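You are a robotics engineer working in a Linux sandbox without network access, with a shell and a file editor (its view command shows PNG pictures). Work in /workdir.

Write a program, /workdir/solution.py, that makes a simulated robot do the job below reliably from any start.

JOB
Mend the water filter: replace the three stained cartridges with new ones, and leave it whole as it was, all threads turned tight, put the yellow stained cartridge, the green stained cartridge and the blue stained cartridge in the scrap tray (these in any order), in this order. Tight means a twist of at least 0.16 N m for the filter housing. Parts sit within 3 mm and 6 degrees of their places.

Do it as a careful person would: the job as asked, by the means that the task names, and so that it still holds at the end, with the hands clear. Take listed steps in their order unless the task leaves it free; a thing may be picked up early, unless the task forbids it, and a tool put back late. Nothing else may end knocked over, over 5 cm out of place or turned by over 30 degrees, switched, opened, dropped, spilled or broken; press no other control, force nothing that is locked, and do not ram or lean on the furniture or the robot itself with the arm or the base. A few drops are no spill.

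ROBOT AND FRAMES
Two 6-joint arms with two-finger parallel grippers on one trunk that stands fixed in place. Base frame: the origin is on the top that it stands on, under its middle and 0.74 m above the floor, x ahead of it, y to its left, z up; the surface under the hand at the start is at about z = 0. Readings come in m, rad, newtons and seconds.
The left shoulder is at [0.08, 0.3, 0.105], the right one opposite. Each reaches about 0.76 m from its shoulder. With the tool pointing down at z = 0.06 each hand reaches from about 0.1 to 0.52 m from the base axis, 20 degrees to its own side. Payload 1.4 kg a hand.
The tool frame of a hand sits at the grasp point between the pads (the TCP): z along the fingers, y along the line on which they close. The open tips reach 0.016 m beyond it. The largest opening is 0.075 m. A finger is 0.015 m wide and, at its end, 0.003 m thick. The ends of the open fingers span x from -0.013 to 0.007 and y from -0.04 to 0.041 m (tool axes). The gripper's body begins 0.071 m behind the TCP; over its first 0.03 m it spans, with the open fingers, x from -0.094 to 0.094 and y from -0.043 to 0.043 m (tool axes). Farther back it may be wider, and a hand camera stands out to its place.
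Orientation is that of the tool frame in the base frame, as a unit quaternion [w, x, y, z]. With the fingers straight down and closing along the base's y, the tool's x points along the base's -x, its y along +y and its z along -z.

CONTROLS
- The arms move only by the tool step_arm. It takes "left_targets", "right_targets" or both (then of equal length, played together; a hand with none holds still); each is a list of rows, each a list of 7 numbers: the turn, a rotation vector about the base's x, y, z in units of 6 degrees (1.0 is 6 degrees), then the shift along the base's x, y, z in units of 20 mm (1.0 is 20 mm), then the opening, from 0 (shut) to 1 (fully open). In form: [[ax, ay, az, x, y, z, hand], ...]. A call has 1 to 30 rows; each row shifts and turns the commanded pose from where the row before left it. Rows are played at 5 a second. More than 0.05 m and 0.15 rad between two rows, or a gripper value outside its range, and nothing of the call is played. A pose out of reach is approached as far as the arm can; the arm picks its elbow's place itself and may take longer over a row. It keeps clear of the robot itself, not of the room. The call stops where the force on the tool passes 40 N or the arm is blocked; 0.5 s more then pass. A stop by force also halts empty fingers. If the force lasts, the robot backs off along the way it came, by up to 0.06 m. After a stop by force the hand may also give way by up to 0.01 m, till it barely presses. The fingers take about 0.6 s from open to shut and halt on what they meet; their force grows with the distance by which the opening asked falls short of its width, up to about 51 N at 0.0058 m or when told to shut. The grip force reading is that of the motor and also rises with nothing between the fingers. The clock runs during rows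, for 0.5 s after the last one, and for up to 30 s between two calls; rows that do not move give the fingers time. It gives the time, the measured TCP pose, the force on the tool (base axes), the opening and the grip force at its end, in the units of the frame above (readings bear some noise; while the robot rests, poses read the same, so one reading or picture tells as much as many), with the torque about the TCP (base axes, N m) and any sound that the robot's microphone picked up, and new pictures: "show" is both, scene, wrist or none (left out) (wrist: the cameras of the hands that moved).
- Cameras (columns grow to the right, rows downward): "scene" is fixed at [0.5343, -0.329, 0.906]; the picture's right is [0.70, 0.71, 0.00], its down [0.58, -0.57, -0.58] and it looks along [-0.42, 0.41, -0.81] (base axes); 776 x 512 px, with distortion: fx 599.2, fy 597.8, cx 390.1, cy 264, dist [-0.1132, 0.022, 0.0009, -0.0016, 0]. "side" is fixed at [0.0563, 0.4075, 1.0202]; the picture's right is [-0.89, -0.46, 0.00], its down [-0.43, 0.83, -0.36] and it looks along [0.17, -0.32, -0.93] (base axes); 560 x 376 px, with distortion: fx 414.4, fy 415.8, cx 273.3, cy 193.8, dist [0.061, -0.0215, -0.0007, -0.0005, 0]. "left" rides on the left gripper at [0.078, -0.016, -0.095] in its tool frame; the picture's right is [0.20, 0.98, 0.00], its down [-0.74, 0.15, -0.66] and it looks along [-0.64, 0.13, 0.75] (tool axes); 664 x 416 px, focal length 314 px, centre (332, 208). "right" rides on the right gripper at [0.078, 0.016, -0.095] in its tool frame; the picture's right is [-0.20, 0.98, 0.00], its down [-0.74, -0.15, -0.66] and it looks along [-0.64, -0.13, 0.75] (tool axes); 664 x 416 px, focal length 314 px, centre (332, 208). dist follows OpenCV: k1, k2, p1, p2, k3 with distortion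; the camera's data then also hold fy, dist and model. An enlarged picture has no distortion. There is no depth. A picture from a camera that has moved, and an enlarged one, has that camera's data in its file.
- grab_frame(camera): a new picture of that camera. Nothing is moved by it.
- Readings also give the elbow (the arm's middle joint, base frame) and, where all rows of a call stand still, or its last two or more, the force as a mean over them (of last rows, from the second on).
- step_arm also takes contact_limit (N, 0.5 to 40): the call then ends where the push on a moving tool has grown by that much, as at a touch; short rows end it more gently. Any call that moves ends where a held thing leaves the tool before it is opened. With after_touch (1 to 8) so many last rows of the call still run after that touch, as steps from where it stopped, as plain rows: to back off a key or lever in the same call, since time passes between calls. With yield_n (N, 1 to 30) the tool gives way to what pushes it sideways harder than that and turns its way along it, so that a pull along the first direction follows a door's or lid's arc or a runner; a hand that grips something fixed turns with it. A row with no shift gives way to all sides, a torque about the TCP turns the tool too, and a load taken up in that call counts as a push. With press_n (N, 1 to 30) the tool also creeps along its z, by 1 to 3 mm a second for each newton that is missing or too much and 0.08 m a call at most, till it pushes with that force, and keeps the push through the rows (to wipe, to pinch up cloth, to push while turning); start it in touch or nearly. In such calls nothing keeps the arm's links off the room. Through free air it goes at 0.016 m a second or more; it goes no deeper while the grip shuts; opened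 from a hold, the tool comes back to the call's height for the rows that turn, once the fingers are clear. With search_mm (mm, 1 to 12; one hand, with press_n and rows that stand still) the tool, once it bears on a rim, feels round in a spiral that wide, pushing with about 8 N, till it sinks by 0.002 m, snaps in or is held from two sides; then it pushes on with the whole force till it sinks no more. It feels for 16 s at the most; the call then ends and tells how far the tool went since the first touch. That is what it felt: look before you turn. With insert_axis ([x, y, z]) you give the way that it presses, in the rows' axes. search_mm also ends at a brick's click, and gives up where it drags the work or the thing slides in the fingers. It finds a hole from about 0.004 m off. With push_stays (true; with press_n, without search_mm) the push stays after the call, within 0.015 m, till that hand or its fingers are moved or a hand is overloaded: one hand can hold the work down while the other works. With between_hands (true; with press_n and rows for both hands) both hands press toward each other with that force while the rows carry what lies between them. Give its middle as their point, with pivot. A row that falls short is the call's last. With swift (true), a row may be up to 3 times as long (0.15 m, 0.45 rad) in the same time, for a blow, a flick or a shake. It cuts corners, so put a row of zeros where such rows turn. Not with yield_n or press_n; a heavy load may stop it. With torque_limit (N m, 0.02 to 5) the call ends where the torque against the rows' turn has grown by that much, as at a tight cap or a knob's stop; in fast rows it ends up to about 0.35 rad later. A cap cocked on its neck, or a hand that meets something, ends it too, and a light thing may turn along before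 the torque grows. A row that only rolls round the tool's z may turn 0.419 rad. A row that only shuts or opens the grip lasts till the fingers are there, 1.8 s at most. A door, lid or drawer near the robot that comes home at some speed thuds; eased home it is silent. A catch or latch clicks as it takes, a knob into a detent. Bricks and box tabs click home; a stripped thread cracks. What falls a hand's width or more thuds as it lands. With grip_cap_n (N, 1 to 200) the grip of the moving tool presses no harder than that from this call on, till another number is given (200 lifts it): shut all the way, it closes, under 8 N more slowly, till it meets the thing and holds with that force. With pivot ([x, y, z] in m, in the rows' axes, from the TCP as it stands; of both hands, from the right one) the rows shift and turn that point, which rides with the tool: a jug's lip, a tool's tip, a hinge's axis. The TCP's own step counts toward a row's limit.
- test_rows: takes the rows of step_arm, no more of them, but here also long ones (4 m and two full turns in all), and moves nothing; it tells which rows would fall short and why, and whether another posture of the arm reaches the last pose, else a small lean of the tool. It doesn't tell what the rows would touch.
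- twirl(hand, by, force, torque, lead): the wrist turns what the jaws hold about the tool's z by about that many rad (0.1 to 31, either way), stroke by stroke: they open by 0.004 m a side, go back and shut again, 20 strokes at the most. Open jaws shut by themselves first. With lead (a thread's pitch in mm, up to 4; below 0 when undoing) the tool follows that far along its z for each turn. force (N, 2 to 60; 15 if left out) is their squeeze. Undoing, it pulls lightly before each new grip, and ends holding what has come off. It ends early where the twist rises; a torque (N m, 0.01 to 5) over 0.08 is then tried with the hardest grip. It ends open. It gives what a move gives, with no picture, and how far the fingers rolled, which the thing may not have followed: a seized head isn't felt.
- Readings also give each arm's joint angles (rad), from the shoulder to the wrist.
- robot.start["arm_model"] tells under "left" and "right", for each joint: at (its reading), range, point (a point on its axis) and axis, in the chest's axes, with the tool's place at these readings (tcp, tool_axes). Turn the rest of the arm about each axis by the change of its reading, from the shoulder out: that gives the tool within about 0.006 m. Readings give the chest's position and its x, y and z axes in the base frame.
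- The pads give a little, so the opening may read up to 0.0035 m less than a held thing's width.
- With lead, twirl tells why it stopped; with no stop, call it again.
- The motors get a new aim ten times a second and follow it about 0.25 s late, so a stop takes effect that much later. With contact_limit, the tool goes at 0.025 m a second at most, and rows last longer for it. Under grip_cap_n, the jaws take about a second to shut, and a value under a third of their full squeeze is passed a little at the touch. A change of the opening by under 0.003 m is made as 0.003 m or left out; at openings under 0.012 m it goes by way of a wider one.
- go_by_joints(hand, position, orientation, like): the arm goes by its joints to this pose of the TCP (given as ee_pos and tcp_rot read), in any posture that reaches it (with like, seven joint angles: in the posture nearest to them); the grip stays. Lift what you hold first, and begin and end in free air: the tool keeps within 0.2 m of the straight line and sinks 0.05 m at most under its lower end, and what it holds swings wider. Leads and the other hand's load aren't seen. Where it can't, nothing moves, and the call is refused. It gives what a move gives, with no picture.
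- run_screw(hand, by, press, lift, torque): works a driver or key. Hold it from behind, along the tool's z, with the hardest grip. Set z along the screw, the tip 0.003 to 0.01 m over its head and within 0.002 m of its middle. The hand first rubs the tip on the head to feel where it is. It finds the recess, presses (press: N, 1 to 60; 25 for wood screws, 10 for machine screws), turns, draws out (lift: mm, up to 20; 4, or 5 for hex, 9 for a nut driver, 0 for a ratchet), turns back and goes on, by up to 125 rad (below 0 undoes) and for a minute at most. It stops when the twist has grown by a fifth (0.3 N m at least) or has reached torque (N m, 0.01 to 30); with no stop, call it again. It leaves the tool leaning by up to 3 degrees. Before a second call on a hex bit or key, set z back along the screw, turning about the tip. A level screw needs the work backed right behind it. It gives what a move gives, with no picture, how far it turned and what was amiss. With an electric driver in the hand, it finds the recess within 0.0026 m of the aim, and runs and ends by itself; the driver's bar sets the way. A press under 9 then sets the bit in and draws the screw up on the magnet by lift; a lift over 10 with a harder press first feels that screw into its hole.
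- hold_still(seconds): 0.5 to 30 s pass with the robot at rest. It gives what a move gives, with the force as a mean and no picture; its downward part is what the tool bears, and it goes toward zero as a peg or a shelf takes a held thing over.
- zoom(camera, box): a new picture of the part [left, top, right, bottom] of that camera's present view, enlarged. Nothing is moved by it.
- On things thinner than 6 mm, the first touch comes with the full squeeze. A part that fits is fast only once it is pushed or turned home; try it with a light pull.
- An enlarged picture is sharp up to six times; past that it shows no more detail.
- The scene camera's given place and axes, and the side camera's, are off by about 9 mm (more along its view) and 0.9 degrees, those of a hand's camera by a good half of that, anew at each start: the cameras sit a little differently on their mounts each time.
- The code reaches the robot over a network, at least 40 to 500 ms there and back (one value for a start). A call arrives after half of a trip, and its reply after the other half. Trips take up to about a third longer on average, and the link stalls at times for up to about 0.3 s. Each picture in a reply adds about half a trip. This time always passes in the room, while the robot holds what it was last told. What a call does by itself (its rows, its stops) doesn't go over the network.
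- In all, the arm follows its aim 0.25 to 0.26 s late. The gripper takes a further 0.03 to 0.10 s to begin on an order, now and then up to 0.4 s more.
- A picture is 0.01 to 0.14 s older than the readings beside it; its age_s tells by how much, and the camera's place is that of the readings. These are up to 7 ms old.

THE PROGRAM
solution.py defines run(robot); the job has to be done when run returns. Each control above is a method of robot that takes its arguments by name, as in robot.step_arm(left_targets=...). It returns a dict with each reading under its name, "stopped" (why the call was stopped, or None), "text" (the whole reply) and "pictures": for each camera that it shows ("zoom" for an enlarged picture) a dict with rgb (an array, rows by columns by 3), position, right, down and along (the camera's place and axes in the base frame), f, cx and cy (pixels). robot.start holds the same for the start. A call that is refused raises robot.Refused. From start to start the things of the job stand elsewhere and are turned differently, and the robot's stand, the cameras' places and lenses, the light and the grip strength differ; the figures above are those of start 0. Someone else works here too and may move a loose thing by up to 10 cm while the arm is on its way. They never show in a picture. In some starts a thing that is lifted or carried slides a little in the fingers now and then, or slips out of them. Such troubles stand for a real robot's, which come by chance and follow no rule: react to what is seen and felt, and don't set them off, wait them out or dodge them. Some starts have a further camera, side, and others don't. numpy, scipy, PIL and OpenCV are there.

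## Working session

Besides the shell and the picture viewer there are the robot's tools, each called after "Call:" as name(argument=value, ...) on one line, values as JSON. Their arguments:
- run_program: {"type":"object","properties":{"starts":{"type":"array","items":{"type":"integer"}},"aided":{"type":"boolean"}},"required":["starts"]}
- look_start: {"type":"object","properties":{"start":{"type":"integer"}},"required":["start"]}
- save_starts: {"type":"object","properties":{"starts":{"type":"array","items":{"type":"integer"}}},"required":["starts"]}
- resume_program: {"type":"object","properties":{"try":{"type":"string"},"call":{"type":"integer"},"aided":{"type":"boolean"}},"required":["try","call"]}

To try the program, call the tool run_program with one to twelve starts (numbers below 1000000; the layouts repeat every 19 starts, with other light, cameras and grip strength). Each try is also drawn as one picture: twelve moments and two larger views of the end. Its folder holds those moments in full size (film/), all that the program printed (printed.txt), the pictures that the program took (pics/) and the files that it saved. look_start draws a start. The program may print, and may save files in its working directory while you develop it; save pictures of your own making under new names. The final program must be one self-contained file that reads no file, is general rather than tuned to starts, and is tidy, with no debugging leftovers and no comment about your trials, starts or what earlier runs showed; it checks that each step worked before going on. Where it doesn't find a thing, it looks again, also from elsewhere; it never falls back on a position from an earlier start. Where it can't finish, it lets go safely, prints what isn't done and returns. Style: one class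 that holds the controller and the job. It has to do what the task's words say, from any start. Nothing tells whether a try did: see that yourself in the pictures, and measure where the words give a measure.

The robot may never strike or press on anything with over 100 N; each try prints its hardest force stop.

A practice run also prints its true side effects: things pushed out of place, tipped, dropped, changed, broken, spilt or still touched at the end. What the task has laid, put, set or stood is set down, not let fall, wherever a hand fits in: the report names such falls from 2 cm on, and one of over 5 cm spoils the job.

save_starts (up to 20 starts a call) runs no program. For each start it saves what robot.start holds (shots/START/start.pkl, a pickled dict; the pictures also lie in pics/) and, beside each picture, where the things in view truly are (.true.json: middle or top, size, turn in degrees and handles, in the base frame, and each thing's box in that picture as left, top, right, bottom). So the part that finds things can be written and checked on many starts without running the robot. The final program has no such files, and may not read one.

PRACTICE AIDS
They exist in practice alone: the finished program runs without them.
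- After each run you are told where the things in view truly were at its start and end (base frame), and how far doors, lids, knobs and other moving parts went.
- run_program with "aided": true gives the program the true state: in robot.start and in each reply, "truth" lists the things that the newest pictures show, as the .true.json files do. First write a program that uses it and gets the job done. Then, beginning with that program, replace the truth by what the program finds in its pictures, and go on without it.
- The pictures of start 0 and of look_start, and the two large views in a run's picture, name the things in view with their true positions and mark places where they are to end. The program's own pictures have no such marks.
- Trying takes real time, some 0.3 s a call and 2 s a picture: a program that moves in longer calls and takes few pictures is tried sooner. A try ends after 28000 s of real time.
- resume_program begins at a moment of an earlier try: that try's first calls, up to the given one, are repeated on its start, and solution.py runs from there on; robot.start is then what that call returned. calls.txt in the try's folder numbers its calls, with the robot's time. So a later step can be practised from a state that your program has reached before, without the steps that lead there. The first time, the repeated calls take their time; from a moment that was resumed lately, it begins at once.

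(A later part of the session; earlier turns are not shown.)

Call:
run_program(starts=[76,77,78,79,80,81,82,83,84,85,87,91], aided=true)

```text
start 76: the program ran to its end; ended at 1476 s after 657 calls; force stops 0; side effects: none; picture: runs/039_start76/film.png
truly, at the start (base frame, m): filter cartridge middle [0.19, -0.15, 0.048], turned 37.0 degrees; filter cartridge middle [0.292, -0.246, 0.048], turned 110.0 degrees; filter cartridge middle [0.126, -0.02, 0.048], turned 104.0 degrees; filter housing middle [0.345, 0.187, 0.093], turned -90.0 degrees; filter housing middle [0.345, 0.092, 0.093], turned -90.0 degrees; filter housing middle [0.345, -0.003, 0.093], turned -90.0 degrees; stained cartridge middle [0.345, 0.187, 0.082], turned -90.0 degrees; stained cartridge middle [0.345, 0.092, 0.082], turned -90.0 degrees; stained cartridge middle [0.345, -0.003, 0.082], turned -90.0 degrees; filter scrap top [0.295, 0.365, 0.004], turned -90.0 degrees; leaflet middle [0.542, 0.257, 0.133], turned -94.0 degrees; scrap tray middle [0.295, 0.365, 0.02], turned -90.0 degrees; filter base middle [0.345, 0.065, 0.085], turned -90.0 degrees; swivel spout middle [0.345, -0.563, 0.052], turned 0.0 degrees; limiter ring middle [0.205, -0.485, 0.005], turned -90.0 degrees; spout rest middle [0.345, -0.563, 0.023], turned 0.0 degrees
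truly, at the end (base frame, m): filter cartridge middle [0.344, 0.187, 0.082], turned 74.0 degrees; filter cartridge middle [0.345, 0.092, 0.082], turned 161.0 degrees; filter cartridge middle [0.344, -0.003, 0.082], turned 141.0 degrees; filter housing middle [0.345, 0.187, 0.093], turned 129.0 degrees; filter housing middle [0.345, 0.092, 0.093], turned 130.0 degrees; filter housing middle [0.345, -0.003, 0.093], turned 87.0 degrees; stained cartridge middle [0.282, 0.334, 0.052], turned -27.0 degrees; stained cartridge middle [0.332, 0.4, 0.052], turned -21.0 degrees; stained cartridge middle [0.245, 0.404, 0.052], turned 67.0 degrees; filter scrap top [0.295, 0.365, 0.004], turned -90.0 degrees; limiter ring middle [0.205, -0.485, 0.005], turned -90.0 degrees; glide ring middle [0.205, -0.575, 0.004], turned -90.0 degrees; swivel spout middle [0.345, -0.563, 0.052], turned 0.0 degrees; foot ring middle [0.205, -0.675, 0.006], turned -90.0 degrees; spout rest middle [0.345, -0.563, 0.023], turned 0.0 degrees; scrap tray middle [0.295, 0.365, 0.02], turned -90.0 degrees
The job is done.

start 77: the program ran to its end; ended at 1484 s after 687 calls; force stops 0; side effects: none; picture: runs/039_start77/film.png
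truly, at the start (base frame, m): filter cartridge middle [0.259, 0.043, 0.048], turned 10.0 degrees; filter cartridge middle [0.297, -0.224, 0.048], turned -59.0 degrees; filter cartridge middle [0.325, -0.327, 0.048], turned 46.0 degrees; filter housing middle [0.395, 0.187, 0.093], turned -90.0 degrees; filter housing middle [0.395, 0.092, 0.093], turned -90.0 degrees; filter housing middle [0.395, -0.003, 0.093], turned -90.0 degrees; stained cartridge middle [0.395, 0.187, 0.082], turned -90.0 degrees; stained cartridge middle [0.395, 0.092, 0.082], turned -90.0 degrees; stained cartridge middle [0.395, -0.003, 0.082], turned -90.0 degrees; filter scrap top [0.345, 0.365, 0.004], turned -90.0 degrees; scrap tray middle [0.345, 0.365, 0.02], turned -90.0 degrees; leaflet middle [0.6, 0.35, 0.133], turned -96.0 degrees; filter base middle [0.395, 0.065, 0.085], turned -90.0 degrees; limiter ring middle [0.255, -0.485, 0.005], turned -90.0 degrees; swivel spout middle [0.395, -0.563, 0.052], turned 0.0 degrees; spout rest middle [0.395, -0.563, 0.023], turned 0.0 degrees
truly, at the end (base frame, m): filter cartridge middle [0.394, 0.187, 0.082], turned 3.0 degrees; filter cartridge middle [0.394, 0.093, 0.082], turned -69.0 degrees; filter cartridge middle [0.394, -0.002, 0.082], turned 54.0 degrees; filter housing middle [0.395, 0.187, 0.093], turned 129.0 degrees; filter housing middle [0.394, 0.092, 0.093], turned 142.0 degrees; filter housing middle [0.394, -0.003, 0.093], turned 85.0 degrees; stained cartridge middle [0.312, 0.328, 0.052], turned -76.0 degrees; stained cartridge middle [0.38, 0.4, 0.052], turned -41.0 degrees; stained cartridge middle [0.297, 0.403, 0.052], turned 24.0 degrees; filter scrap top [0.345, 0.365, 0.004], turned -90.0 degrees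; limiter ring middle [0.255, -0.485, 0.005], turned -90.0 degrees; glide ring middle [0.255, -0.575, 0.004], turned -90.0 degrees; foot ring middle [0.255, -0.675, 0.006], turned -90.0 degrees; swivel spout middle [0.395, -0.563, 0.052], turned 0.0 degrees; scrap tray middle [0.345, 0.365, 0.02], turned -90.0 degrees; spout rest middle [0.395, -0.563, 0.023], turned 0.0 degrees
Setback: the left arm was stopped in row 7 (left hand): the held thing left the tool; the commanded pose is now the measured one.
The job is done.

start 78: the program ran to its end; ended at 1550 s after 685 calls; force stops 0; side effects: none; picture: runs/039_start78/film.png
truly, at the start (base frame, m): filter cartridge middle [0.367, -0.162, 0.048], turned -99.0 degrees; filter cartridge middle [0.18, 0.095, 0.048], turned 138.0 degrees; filter cartridge middle [0.252, -0.311, 0.048], turned 164.0 degrees; filter housing middle [0.395, 0.187, 0.093], turned -90.0 degrees; filter housing middle [0.395, 0.092, 0.093], turned -90.0 degrees; filter housing middle [0.395, -0.003, 0.093], turned -90.0 degrees; stained cartridge middle [0.395, 0.187, 0.082], turned -90.0 degrees; stained cartridge middle [0.395, 0.092, 0.082], turned -90.0 degrees; stained cartridge middle [0.395, -0.003, 0.082], turned -90.0 degrees; filter scrap top [0.345, 0.365, 0.004], turned -90.0 degrees; scrap tray middle [0.345, 0.365, 0.02], turned -90.0 degrees; leaflet middle [0.616, 0.325, 0.133], turned -90.0 degrees; filter base middle [0.395, 0.065, 0.085], turned -90.0 degrees; limiter ring middle [0.255, -0.485, 0.005], turned -90.0 degrees; swivel spout middle [0.395, -0.563, 0.052], turned 0.0 degrees; spout rest middle [0.395, -0.563, 0.023], turned 0.0 degrees
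truly, at the end (base frame, m): filter cartridge middle [0.394, 0.188, 0.082], turned -85.0 degrees; filter cartridge middle [0.395, 0.092, 0.082], turned 141.0 degrees; filter cartridge middle [0.395, -0.003, 0.082], turned -162.0 degrees; filter housing middle [0.395, 0.188, 0.093], turned 134.0 degrees; filter housing middle [0.395, 0.093, 0.093], turned 140.0 degrees; filter housing middle [0.395, -0.002, 0.093], turned -51.0 degrees; stained cartridge middle [0.334, 0.336, 0.052], turned -56.0 degrees; stained cartridge middle [0.385, 0.405, 0.052], turned -5.0 degrees; stained cartridge middle [0.298, 0.4, 0.052], turned 1.0 degrees; filter scrap top [0.345, 0.365, 0.004], turned -90.0 degrees; limiter ring middle [0.255, -0.485, 0.005], turned -90.0 degrees; glide ring middle [0.255, -0.575, 0.004], turned -90.0 degrees; foot ring middle [0.255, -0.675, 0.006], turned -90.0 degrees; swivel spout middle [0.395, -0.563, 0.052], turned 0.0 degrees; scrap tray middle [0.345, 0.365, 0.02], turned -90.0 degrees; spout rest middle [0.395, -0.563, 0.023], turned 0.0 degrees
The job is done.

start 79: the program ran to its end; ended at 1855 s after 770 calls; force stops 0; side effects: none; picture: runs/039_start79/film.png
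truly, at the start (base frame, m): filter cartridge middle [0.091, -0.17, 0.048], turned 76.0 degrees; filter cartridge middle [0.25, -0.198, 0.048], turned 90.0 degrees; filter cartridge middle [0.194, 0.018, 0.048], turned -71.0 degrees; filter housing middle [0.345, 0.137, 0.093], turned -90.0 degrees; filter housing middle [0.345, 0.042, 0.093], turned -90.0 degrees; filter housing middle [0.345, -0.053, 0.093], turned -90.0 degrees; stained cartridge middle [0.345, 0.137, 0.082], turned -90.0 degrees; stained cartridge middle [0.345, 0.042, 0.082], turned -90.0 degrees; stained cartridge middle [0.345, -0.053, 0.082], turned -90.0 degrees; filter scrap top [0.295, 0.315, 0.004], turned -90.0 degrees; leaflet middle [0.55, 0.249, 0.133], turned -83.0 degrees; scrap tray middle [0.295, 0.315, 0.02], turned -90.0 degrees; filter base middle [0.345, 0.015, 0.085], turned -90.0 degrees; limiter ring middle [0.205, -0.535, 0.005], turned -90.0 degrees; swivel spout middle [0.345, -0.613, 0.052], turned 0.0 degrees; spout rest middle [0.345, -0.613, 0.023], turned 0.0 degrees
truly, at the end (base frame, m): filter cartridge middle [0.345, 0.138, 0.082], turned 141.0 degrees; filter cartridge middle [0.345, 0.042, 0.082], turned 169.0 degrees; filter cartridge middle [0.345, -0.052, 0.082], turned -60.0 degrees; filter housing middle [0.345, 0.137, 0.093], turned 134.0 degrees; filter housing middle [0.345, 0.042, 0.093], turned -168.0 degrees; filter housing middle [0.345, -0.053, 0.093], turned -74.0 degrees; stained cartridge middle [0.304, 0.299, 0.052], turned -47.0 degrees; stained cartridge middle [0.358, 0.356, 0.052], turned 34.0 degrees; stained cartridge middle [0.247, 0.35, 0.052], turned 35.0 degrees; filter scrap top [0.295, 0.315, 0.004], turned -90.0 degrees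; limiter ring middle [0.205, -0.535, 0.005], turned -90.0 degrees; glide ring middle [0.205, -0.625, 0.004], turned -90.0 degrees; swivel spout middle [0.345, -0.613, 0.052], turned 0.0 degrees; spout rest middle [0.345, -0.613, 0.023], turned 0.0 degrees; scrap tray middle [0.295, 0.315, 0.02], turned -90.0 degrees; foot ring middle [0.205, -0.725, 0.006], turned -90.0 degrees
The job is done.

start 80: the program ran to its end; ended at 1593 s after 787 calls; force stops 0; side effects: none; picture: runs/039_start80/film.png
truly, at the start (base frame, m): filter cartridge middle [0.374, -0.21, 0.048], turned -74.0 degrees; filter cartridge middle [0.28, -0.221, 0.048], turned 107.0 degrees; filter cartridge middle [0.171, 0.106, 0.048], turned 104.0 degrees; filter housing middle [0.345, 0.137, 0.093], turned -90.0 degrees; filter housing middle [0.345, 0.042, 0.093], turned -90.0 degrees; filter housing middle [0.345, -0.053, 0.093], turned -90.0 degrees; stained cartridge middle [0.345, 0.137, 0.082], turned -90.0 degrees; stained cartridge middle [0.345, 0.042, 0.082], turned -90.0 degrees; stained cartridge middle [0.345, -0.053, 0.082], turned -90.0 degrees; filter scrap top [0.295, 0.315, 0.004], turned -90.0 degrees; leaflet middle [0.536, 0.306, 0.133], turned -96.0 degrees; scrap tray middle [0.295, 0.315, 0.02], turned -90.0 degrees; filter base middle [0.345, 0.015, 0.085], turned -90.0 degrees; limiter ring middle [0.205, -0.535, 0.005], turned -90.0 degrees; swivel spout middle [0.345, -0.613, 0.052], turned 0.0 degrees; spout rest middle [0.345, -0.613, 0.023], turned 0.0 degrees
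truly, at the end (base frame, m): filter cartridge middle [0.344, 0.138, 0.082], turned -34.0 degrees; filter cartridge middle [0.344, 0.043, 0.082], turned 154.0 degrees; filter cartridge middle [0.345, -0.052, 0.082], turned 92.0 degrees; filter housing middle [0.345, 0.138, 0.093], turned 142.0 degrees; filter housing middle [0.345, 0.043, 0.093], turned 132.0 degrees; filter housing middle [0.345, -0.052, 0.093], turned 88.0 degrees; stained cartridge middle [0.273, 0.279, 0.052], turned -75.0 degrees; stained cartridge middle [0.329, 0.353, 0.052], turned -14.0 degrees; stained cartridge middle [0.242, 0.352, 0.052], turned 90.0 degrees; filter scrap top [0.295, 0.315, 0.004], turned -90.0 degrees; limiter ring middle [0.205, -0.535, 0.005], turned -90.0 degrees; glide ring middle [0.205, -0.625, 0.004], turned -90.0 degrees; swivel spout middle [0.345, -0.613, 0.052], turned 0.0 degrees; scrap tray middle [0.295, 0.315, 0.02], turned -90.0 degrees; spout rest middle [0.345, -0.613, 0.023], turned 0.0 degrees; foot ring middle [0.205, -0.725, 0.006], turned -90.0 degrees
The job is done.

start 81: the program ran to its end; ended at 1844 s after 700 calls; force stops 0; side effects: none; picture: runs/039_start81/film.png
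truly, at the start (base frame, m): filter cartridge middle [0.301, -0.309, 0.048], turned 45.0 degrees; filter cartridge middle [0.19, -0.178, 0.048], turned -60.0 degrees; filter cartridge middle [0.165, 0.015, 0.048], turned 107.0 degrees; filter housing middle [0.395, 0.187, 0.093], turned -90.0 degrees; filter housing middle [0.395, 0.092, 0.093], turned -90.0 degrees; filter housing middle [0.395, -0.003, 0.093], turned -90.0 degrees; stained cartridge middle [0.395, 0.187, 0.082], turned -90.0 degrees; stained cartridge middle [0.395, 0.092, 0.082], turned -90.0 degrees; stained cartridge middle [0.395, -0.003, 0.082], turned -90.0 degrees; filter scrap top [0.345, 0.365, 0.004], turned -90.0 degrees; scrap tray middle [0.345, 0.365, 0.02], turned -90.0 degrees; leaflet middle [0.593, 0.321, 0.133], turned -86.0 degrees; filter base middle [0.395, 0.065, 0.085], turned -90.0 degrees; limiter ring middle [0.255, -0.485, 0.005], turned -90.0 degrees; swivel spout middle [0.395, -0.563, 0.052], turned 0.0 degrees; spout rest middle [0.395, -0.563, 0.023], turned 0.0 degrees
truly, at the end (base frame, m): filter cartridge middle [0.394, 0.187, 0.082], turned 71.0 degrees; filter cartridge middle [0.395, 0.092, 0.082], turned -60.0 degrees; filter cartridge middle [0.395, -0.003, 0.082], turned 131.0 degrees; filter housing middle [0.395, 0.187, 0.093], turned 151.0 degrees; filter housing middle [0.395, 0.092, 0.093], turned 144.0 degrees; filter housing middle [0.395, -0.003, 0.093], turned 69.0 degrees; stained cartridge middle [0.291, 0.329, 0.052], turned 10.0 degrees; stained cartridge middle [0.379, 0.4, 0.052], turned -22.0 degrees; stained cartridge middle [0.3, 0.401, 0.052], turned 5.0 degrees; filter scrap top [0.345, 0.365, 0.004], turned -90.0 degrees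; limiter ring middle [0.255, -0.485, 0.005], turned -90.0 degrees; glide ring middle [0.255, -0.575, 0.004], turned -90.0 degrees; foot ring middle [0.255, -0.675, 0.006], turned -90.0 degrees; swivel spout middle [0.395, -0.563, 0.052], turned 0.0 degrees; scrap tray middle [0.345, 0.365, 0.02], turned -90.0 degrees; spout rest middle [0.395, -0.563, 0.023], turned 0.0 degrees
The job is done.

start 82: the program ran to its end; ended at 1563 s after 760 calls; force stops 0; side effects: none; picture: runs/039_start82/film.png
truly, at the start (base frame, m): filter cartridge middle [0.252, -0.287, 0.048], turned 8.0 degrees; filter cartridge middle [0.236, 0.038, 0.048], turned -170.0 degrees; filter cartridge middle [0.234, -0.103, 0.048], turned -11.0 degrees; filter housing middle [0.395, 0.187, 0.093], turned -90.0 degrees; filter housing middle [0.395, 0.092, 0.093], turned -90.0 degrees; filter housing middle [0.395, -0.003, 0.093], turned -90.0 degrees; stained cartridge middle [0.395, 0.187, 0.082], turned -90.0 degrees; stained cartridge middle [0.395, 0.092, 0.082], turned -90.0 degrees; stained cartridge middle [0.395, -0.003, 0.082], turned -90.0 degrees; filter scrap top [0.345, 0.365, 0.004], turned -90.0 degrees; scrap tray middle [0.345, 0.365, 0.02], turned -90.0 degrees; leaflet middle [0.588, 0.302, 0.133], turned -89.0 degrees; filter base middle [0.395, 0.065, 0.085], turned -90.0 degrees; limiter ring middle [0.255, -0.485, 0.005], turned -90.0 degrees; swivel spout middle [0.395, -0.563, 0.052], turned 0.0 degrees; spout rest middle [0.395, -0.563, 0.023], turned 0.0 degrees
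truly, at the end (base frame, m): filter cartridge middle [0.395, 0.188, 0.082], turned 52.0 degrees; filter cartridge middle [0.395, 0.093, 0.082], turned -170.0 degrees; filter cartridge middle [0.395, -0.003, 0.082], turned 14.0 degrees; filter housing middle [0.395, 0.188, 0.093], turned 114.0 degrees; filter housing middle [0.395, 0.093, 0.093], turned 142.0 degrees; filter housing middle [0.395, -0.002, 0.093], turned -79.0 degrees; stained cartridge middle [0.306, 0.328, 0.052], turned -77.0 degrees; stained cartridge middle [0.384, 0.402, 0.052], turned -13.0 degrees; stained cartridge middle [0.292, 0.402, 0.052], turned -16.0 degrees; filter scrap top [0.345, 0.365, 0.004], turned -90.0 degrees; limiter ring middle [0.255, -0.485, 0.005], turned -90.0 degrees; glide ring middle [0.255, -0.575, 0.004], turned -90.0 degrees; foot ring middle [0.255, -0.675, 0.006], turned -90.0 degrees; swivel spout middle [0.395, -0.563, 0.052], turned 0.0 degrees; scrap tray middle [0.345, 0.365, 0.02], turned -90.0 degrees; spout rest middle [0.395, -0.563, 0.023], turned 0.0 degrees
The job is done.

start 83: the program ran to its end; ended at 1526 s after 736 calls; force stops 0; side effects: none; picture: runs/039_start83/film.png
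truly, at the start (base frame, m): filter cartridge middle [0.286, 0.055, 0.048], turned 136.0 degrees; filter cartridge middle [0.351, -0.257, 0.048], turned -168.0 degrees; filter cartridge middle [0.109, -0.155, 0.048], turned -135.0 degrees; filter housing middle [0.395, 0.287, 0.093], turned -90.0 degrees; filter housing middle [0.395, 0.192, 0.093], turned -90.0 degrees; filter housing middle [0.395, 0.097, 0.093], turned -90.0 degrees; stained cartridge middle [0.395, 0.287, 0.082], turned -90.0 degrees; stained cartridge middle [0.395, 0.192, 0.082], turned -90.0 degrees; stained cartridge middle [0.395, 0.097, 0.082], turned -90.0 degrees; filter scrap top [0.345, 0.465, 0.004], turned -90.0 degrees; filter base middle [0.395, 0.165, 0.085], turned -90.0 degrees; swivel spout middle [0.395, -0.463, 0.052], turned 0.0 degrees; scrap tray middle [0.345, 0.465, 0.02], turned -90.0 degrees; limiter ring middle [0.255, -0.385, 0.005], turned -90.0 degrees; spout rest middle [0.395, -0.463, 0.023], turned 0.0 degrees; glide ring middle [0.255, -0.475, 0.004], turned -90.0 degrees
truly, at the end (base frame, m): filter cartridge middle [0.395, 0.287, 0.082], turned 140.0 degrees; filter cartridge middle [0.395, 0.193, 0.082], turned -135.0 degrees; filter cartridge middle [0.395, 0.098, 0.082], turned -100.0 degrees; filter housing middle [0.395, 0.287, 0.093], turned 124.0 degrees; filter housing middle [0.395, 0.192, 0.093], turned 151.0 degrees; filter housing middle [0.395, 0.097, 0.093], turned 98.0 degrees; stained cartridge middle [0.295, 0.432, 0.052], turned -98.0 degrees; stained cartridge middle [0.386, 0.508, 0.052], turned 2.0 degrees; stained cartridge middle [0.291, 0.506, 0.052], turned -8.0 degrees; filter scrap top [0.345, 0.465, 0.004], turned -90.0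 degrees; glide ring middle [0.255, -0.475, 0.004], turned -90.0 degrees; foot ring middle [0.255, -0.575, 0.006], turned -90.0 degrees; limiter ring middle [0.255, -0.385, 0.005], turned -90.0 degrees; scrap tray middle [0.345, 0.465, 0.02], turned -90.0 degrees; swivel spout middle [0.395, -0.463, 0.052], turned 0.0 degrees; spout rest middle [0.395, -0.463, 0.023], turned 0.0 degrees
The job is done.

start 84: the program ran to its end; ended at 1515 s after 672 calls; force stops 3, the hardest at 40 N; side effects: none; picture: runs/039_start84/film.png
truly, at the start (base frame, m): filter cartridge middle [0.224, -0.22, 0.048], turned -95.0 degrees; filter cartridge middle [0.191, -0.374, 0.048], turned 135.0 degrees; filter cartridge middle [0.164, -0.136, 0.048], turned 55.0 degrees; filter housing middle [0.345, 0.087, 0.093], turned -90.0 degrees; filter housing middle [0.345, -0.008, 0.093], turned -90.0 degrees; filter housing middle [0.345, -0.103, 0.093], turned -90.0 degrees; stained cartridge middle [0.345, 0.087, 0.082], turned -90.0 degrees; stained cartridge middle [0.345, -0.008, 0.082], turned -90.0 degrees; stained cartridge middle [0.345, -0.103, 0.082], turned -90.0 degrees; filter scrap top [0.295, 0.265, 0.004], turned -90.0 degrees; scrap tray middle [0.295, 0.265, 0.02], turned -90.0 degrees; leaflet middle [0.541, 0.184, 0.133], turned -96.0 degrees; filter base middle [0.345, -0.035, 0.085], turned -90.0 degrees; limiter ring middle [0.205, -0.585, 0.005], turned -90.0 degrees; swivel spout middle [0.345, -0.663, 0.052], turned 0.0 degrees; spout rest middle [0.345, -0.663, 0.023], turned 0.0 degrees
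truly, at the end (base frame, m): filter cartridge middle [0.224, -0.22, 0.048], turned -95.0 degrees; filter cartridge middle [0.191, -0.374, 0.048], turned 135.0 degrees; filter cartridge middle [0.347, -0.103, 0.082], turned 81.0 degrees; filter housing middle [0.347, 0.087, 0.093], turned -90.0 degrees; filter housing middle [0.347, -0.008, 0.093], turned -90.0 degrees; filter housing middle [0.153, -0.029, 0.029], turned 35.0 degrees; stained cartridge middle [0.347, 0.087, 0.082], turned -90.0 degrees; stained cartridge middle [0.347, -0.008, 0.082], turned -90.0 degrees; stained cartridge middle [0.15, 0.074, 0.048], turned -109.0 degrees; filter scrap top [0.295, 0.265, 0.004], turned -90.0 degrees; limiter ring middle [0.205, -0.585, 0.005], turned -90.0 degrees; glide ring middle [0.205, -0.675, 0.004], turned -90.0 degrees; swivel spout middle [0.345, -0.663, 0.052], turned 0.0 degrees; spout rest middle [0.345, -0.663, 0.023], turned 0.0 degrees; foot ring middle [0.205, -0.775, 0.006], turned -90.0 degrees; scrap tray middle [0.295, 0.265, 0.02], turned -90.0 degrees
Setback: the housing of the blue station does not go on its station.
Setback: the left arm met something on its way.
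Setback: the left arm was stopped in row 11 (left hand): the arm was blocked; the commanded pose is now the measured one.
Setback: the left arm was stopped in row 10 (left hand): the force on the tool passed its limit at 40 N (the readings are from after the stop); the commanded pose is now the measured one.
Setback: the left arm was stopped in row 10 (left hand): the force on the tool passed its limit at 40 N (the readings are from after the stop); the commanded pose is now the measured one.
Setback: the left arm met something on its way.
Setback: the left arm was stopped in row 10 (left hand): the force on the tool passed its limit at 40 N (the readings are from after the stop); the commanded pose is now the measured one.
Setback: the housing of the blue station does not go on its station.
Setback: the housing of the blue station does not go on its station.
Setback: the housing of the blue station does not go on its station.
Setback: the filter is not where it was.
Setback: the filter is not where it was.
Setback: the filter is not where it was.
Setback: the filter is not where it was.
Setback: the filter is not where it was.
Setback: the filter is not where it was.
Setback: the filter is not where it was.
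Setback: the filter is not where it was.
Setback: the filter is not where it was.
Setback: the filter is not where it was.
Setback: the filter is not where it was.
Setback: the housing of the blue station is not where it was.
Not done: the new green cartridge is not in the filter; the new yellow cartridge is not in the filter; the housing of the blue station is not tight; the blue stained cartridge is not in the scrap tray; the green stained cartridge is not in the scrap tray; the yellow stained cartridge is not in the scrap tray.

start 85: the program ran to its end; ended at 1617 s after 682 calls; force stops 0; side effects: none; picture: runs/039_start85/film.png
truly, at the start (base frame, m): filter cartridge middle [0.347, -0.213, 0.048], turned -71.0 degrees; filter cartridge middle [0.202, -0.018, 0.048], turned 49.0 degrees; filter cartridge middle [0.224, -0.187, 0.048], turned -90.0 degrees; filter housing middle [0.395, 0.187, 0.093], turned -90.0 degrees; filter housing middle [0.395, 0.092, 0.093], turned -90.0 degrees; filter housing middle [0.395, -0.003, 0.093], turned -90.0 degrees; stained cartridge middle [0.395, 0.187, 0.082], turned -90.0 degrees; stained cartridge middle [0.395, 0.092, 0.082], turned -90.0 degrees; stained cartridge middle [0.395, -0.003, 0.082], turned -90.0 degrees; filter scrap top [0.345, 0.365, 0.004], turned -90.0 degrees; scrap tray middle [0.345, 0.365, 0.02], turned -90.0 degrees; leaflet middle [0.577, 0.256, 0.133], turned -92.0 degrees; filter base middle [0.395, 0.065, 0.085], turned -90.0 degrees; limiter ring middle [0.255, -0.485, 0.005], turned -90.0 degrees; swivel spout middle [0.395, -0.563, 0.052], turned 0.0 degrees; spout rest middle [0.395, -0.563, 0.023], turned 0.0 degrees
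truly, at the end (base frame, m): filter cartridge middle [0.395, 0.188, 0.082], turned -78.0 degrees; filter cartridge middle [0.391, 0.093, 0.082], turned 50.0 degrees; filter cartridge middle [0.387, -0.002, 0.082], turned -16.0 degrees; filter housing middle [0.394, 0.188, 0.093], turned 103.0 degrees; filter housing middle [0.391, 0.093, 0.093], turned 141.0 degrees; filter housing middle [0.388, -0.002, 0.093], turned 100.0 degrees; stained cartridge middle [0.292, 0.331, 0.052], turned 6.0 degrees; stained cartridge middle [0.375, 0.403, 0.052], turned -2.0 degrees; stained cartridge middle [0.296, 0.403, 0.052], turned -111.0 degrees; filter scrap top [0.345, 0.365, 0.004], turned -90.0 degrees; limiter ring middle [0.255, -0.485, 0.005], turned -90.0 degrees; glide ring middle [0.255, -0.575, 0.004], turned -90.0 degrees; foot ring middle [0.255, -0.675, 0.006], turned -90.0 degrees; swivel spout middle [0.395, -0.563, 0.052], turned 0.0 degrees; spout rest middle [0.395, -0.563, 0.023], turned 0.0 degrees; scrap tray middle [0.345, 0.365, 0.02], turned -90.0 degrees
The job is done.

start 87: the program ran to its end; ended at 1572 s after 674 calls; force stops 0; side effects: none; picture: runs/039_start87/film.png
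truly, at the start (base frame, m): filter cartridge middle [0.283, -0.064, 0.048], turned -170.0 degrees; filter cartridge middle [0.236, 0.07, 0.048], turned 144.0 degrees; filter cartridge middle [0.217, -0.226, 0.048], turned 37.0 degrees; filter housing middle [0.395, 0.187, 0.093], turned -90.0 degrees; filter housing middle [0.395, 0.092, 0.093], turned -90.0 degrees; filter housing middle [0.395, -0.003, 0.093], turned -90.0 degrees; stained cartridge middle [0.395, 0.187, 0.082], turned -90.0 degrees; stained cartridge middle [0.395, 0.092, 0.082], turned -90.0 degrees; stained cartridge middle [0.395, -0.003, 0.082], turned -90.0 degrees; filter scrap top [0.345, 0.365, 0.004], turned -90.0 degrees; scrap tray middle [0.345, 0.365, 0.02], turned -90.0 degrees; leaflet middle [0.606, 0.371, 0.133], turned -86.0 degrees; filter base middle [0.395, 0.065, 0.085], turned -90.0 degrees; limiter ring middle [0.255, -0.485, 0.005], turned -90.0 degrees; swivel spout middle [0.395, -0.563, 0.052], turned 0.0 degrees; spout rest middle [0.395, -0.563, 0.023], turned 0.0 degrees
truly, at the end (base frame, m): filter cartridge middle [0.394, 0.187, 0.082], turned -165.0 degrees; filter cartridge middle [0.395, 0.092, 0.082], turned 125.0 degrees; filter cartridge middle [0.395, -0.003, 0.082], turned 58.0 degrees; filter housing middle [0.395, 0.187, 0.093], turned 143.0 degrees; filter housing middle [0.395, 0.092, 0.093], turned 161.0 degrees; filter housing middle [0.395, -0.003, 0.093], turned 86.0 degrees; stained cartridge middle [0.329, 0.338, 0.052], turned 46.0 degrees; stained cartridge middle [0.383, 0.399, 0.052], turned 20.0 degrees; stained cartridge middle [0.299, 0.404, 0.052], turned 0.0 degrees; filter scrap top [0.345, 0.365, 0.004], turned -90.0 degrees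; limiter ring middle [0.255, -0.485, 0.005], turned -90.0 degrees; glide ring middle [0.255, -0.575, 0.004], turned -90.0 degrees; foot ring middle [0.255, -0.675, 0.006], turned -90.0 degrees; swivel spout middle [0.395, -0.563, 0.052], turned 0.0 degrees; scrap tray middle [0.345, 0.365, 0.02], turned -90.0 degrees; spout rest middle [0.395, -0.563, 0.023], turned 0.0 degrees
The job is done.

start 91: the program ran to its end; ended at 1576 s after 725 calls; force stops 0; side effects: none; picture: runs/039_start91/film.png
truly, at the start (base frame, m): filter cartridge middle [0.357, -0.311, 0.048], turned 134.0 degrees; filter cartridge middle [0.281, -0.319, 0.048], turned 117.0 degrees; filter cartridge middle [0.182, -0.075, 0.048], turned -156.0 degrees; filter housing middle [0.395, 0.187, 0.093], turned -90.0 degrees; filter housing middle [0.395, 0.092, 0.093], turned -90.0 degrees; filter housing middle [0.395, -0.003, 0.093], turned -90.0 degrees; stained cartridge middle [0.395, 0.187, 0.082], turned -90.0 degrees; stained cartridge middle [0.395, 0.092, 0.082], turned -90.0 degrees; stained cartridge middle [0.395, -0.003, 0.082], turned -90.0 degrees; filter scrap top [0.345, 0.365, 0.004], turned -90.0 degrees; scrap tray middle [0.345, 0.365, 0.02], turned -90.0 degrees; leaflet middle [0.596, 0.269, 0.133], turned -98.0 degrees; filter base middle [0.395, 0.065, 0.085], turned -90.0 degrees; limiter ring middle [0.255, -0.485, 0.005], turned -90.0 degrees; swivel spout middle [0.395, -0.563, 0.052], turned 0.0 degrees; spout rest middle [0.395, -0.563, 0.023], turned 0.0 degrees
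truly, at the end (base frame, m): filter cartridge middle [0.394, 0.188, 0.082], turned -137.0 degrees; filter cartridge middle [0.394, 0.093, 0.082], turned -149.0 degrees; filter cartridge middle [0.394, -0.002, 0.082], turned -125.0 degrees; filter housing middle [0.394, 0.188, 0.093], turned 114.0 degrees; filter housing middle [0.394, 0.093, 0.093], turned 123.0 degrees; filter housing middle [0.394, -0.002, 0.093], turned 87.0 degrees; stained cartridge middle [0.323, 0.335, 0.052], turned 13.0 degrees; stained cartridge middle [0.372, 0.401, 0.052], turned 22.0 degrees; stained cartridge middle [0.295, 0.401, 0.052], turned -32.0 degrees; filter scrap top [0.345, 0.365, 0.004], turned -90.0 degrees; limiter ring middle [0.255, -0.485, 0.005], turned -90.0 degrees; glide ring middle [0.255, -0.575, 0.004], turned -90.0 degrees; foot ring middle [0.255, -0.675, 0.006], turned -90.0 degrees; swivel spout middle [0.395, -0.563, 0.052], turned 0.0 degrees; scrap tray middle [0.345, 0.365, 0.02], turned -90.0 degrees; spout rest middle [0.395, -0.563, 0.023], turned 0.0 degrees
The job is done.
```

```bash
cd /workdir && grep -n "PRINT\|^ *[0-9]* ----\|NO SIDE" runs/039_start84/log.txt | head -30 | cut -c1-200
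```

```text
3:   4 ---- t=6 real=7 cpu=1
13:  16 ---- t=17 real=53 cpu=4
33:  30 ---- t=58 real=116 cpu=8
54:  46 ---- t=100 real=184 cpu=12
59:  52 ---- t=116 real=205 cpu=14
92:  70 ---- t=156 real=261 cpu=18
159: 137 ---- t=312 real=535 cpu=19
192: 161 ---- t=361 real=605 cpu=23
223: 180 ---- t=398 real=660 cpu=27
268: 203 ---- t=442 real=727 cpu=30
380: 274 PRINT Setback: the housing of the blue station does not go on its station.
382: 275 ---- t=593 real=977 cpu=36
397: 278 PRINT Setback: the left arm met something on its way.
399: 279 ---- t=600 real=987 cpu=38
414: 284 PRINT Setback: the left arm was stopped in row 11 (left hand): the arm was blocked; the commanded pose is now the measured one.
417: 285 ---- t=615 real=1004 cpu=39
467: 305 PRINT Setback: the left arm was stopped in row 10 (left hand): the force on the tool passed its limit at 40 N (the readings are from after the stop); the commanded pose is now the measured on
470: 306 ---- t=664 real=1070 cpu=42
518: 324 PRINT Setback: the left arm was stopped in row 10 (left hand): the force on the tool passed its limit at 40 N (the readings are from after the stop); the commanded pose is now the measured on
521: 325 ---- t=711 real=1137 cpu=45
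542: 328 PRINT Setback: the left arm met something on its way.
545: 329 ---- t=722 real=1156 cpu=47
598: 352 PRINT Setback: the left arm was stopped in row 10 (left hand): the force on the tool passed its limit at 40 N (the readings are from after the stop); the commanded pose is now the measured on
601: 353 ---- t=780 real=1276 cpu=50
777: 426 PRINT Setback: the housing of the blue station does not go on its station.
780: 427 ---- t=959 real=1651 cpu=57
950: 500 PRINT Setback: the housing of the blue station does not go on its station.
953: 501 ---- t=1135 real=2007 cpu=64
1123: 574 PRINT Setback: the housing of the blue station does not go on its station.
1126: 575 ---- t=1306 real=2323 cpu=70
```

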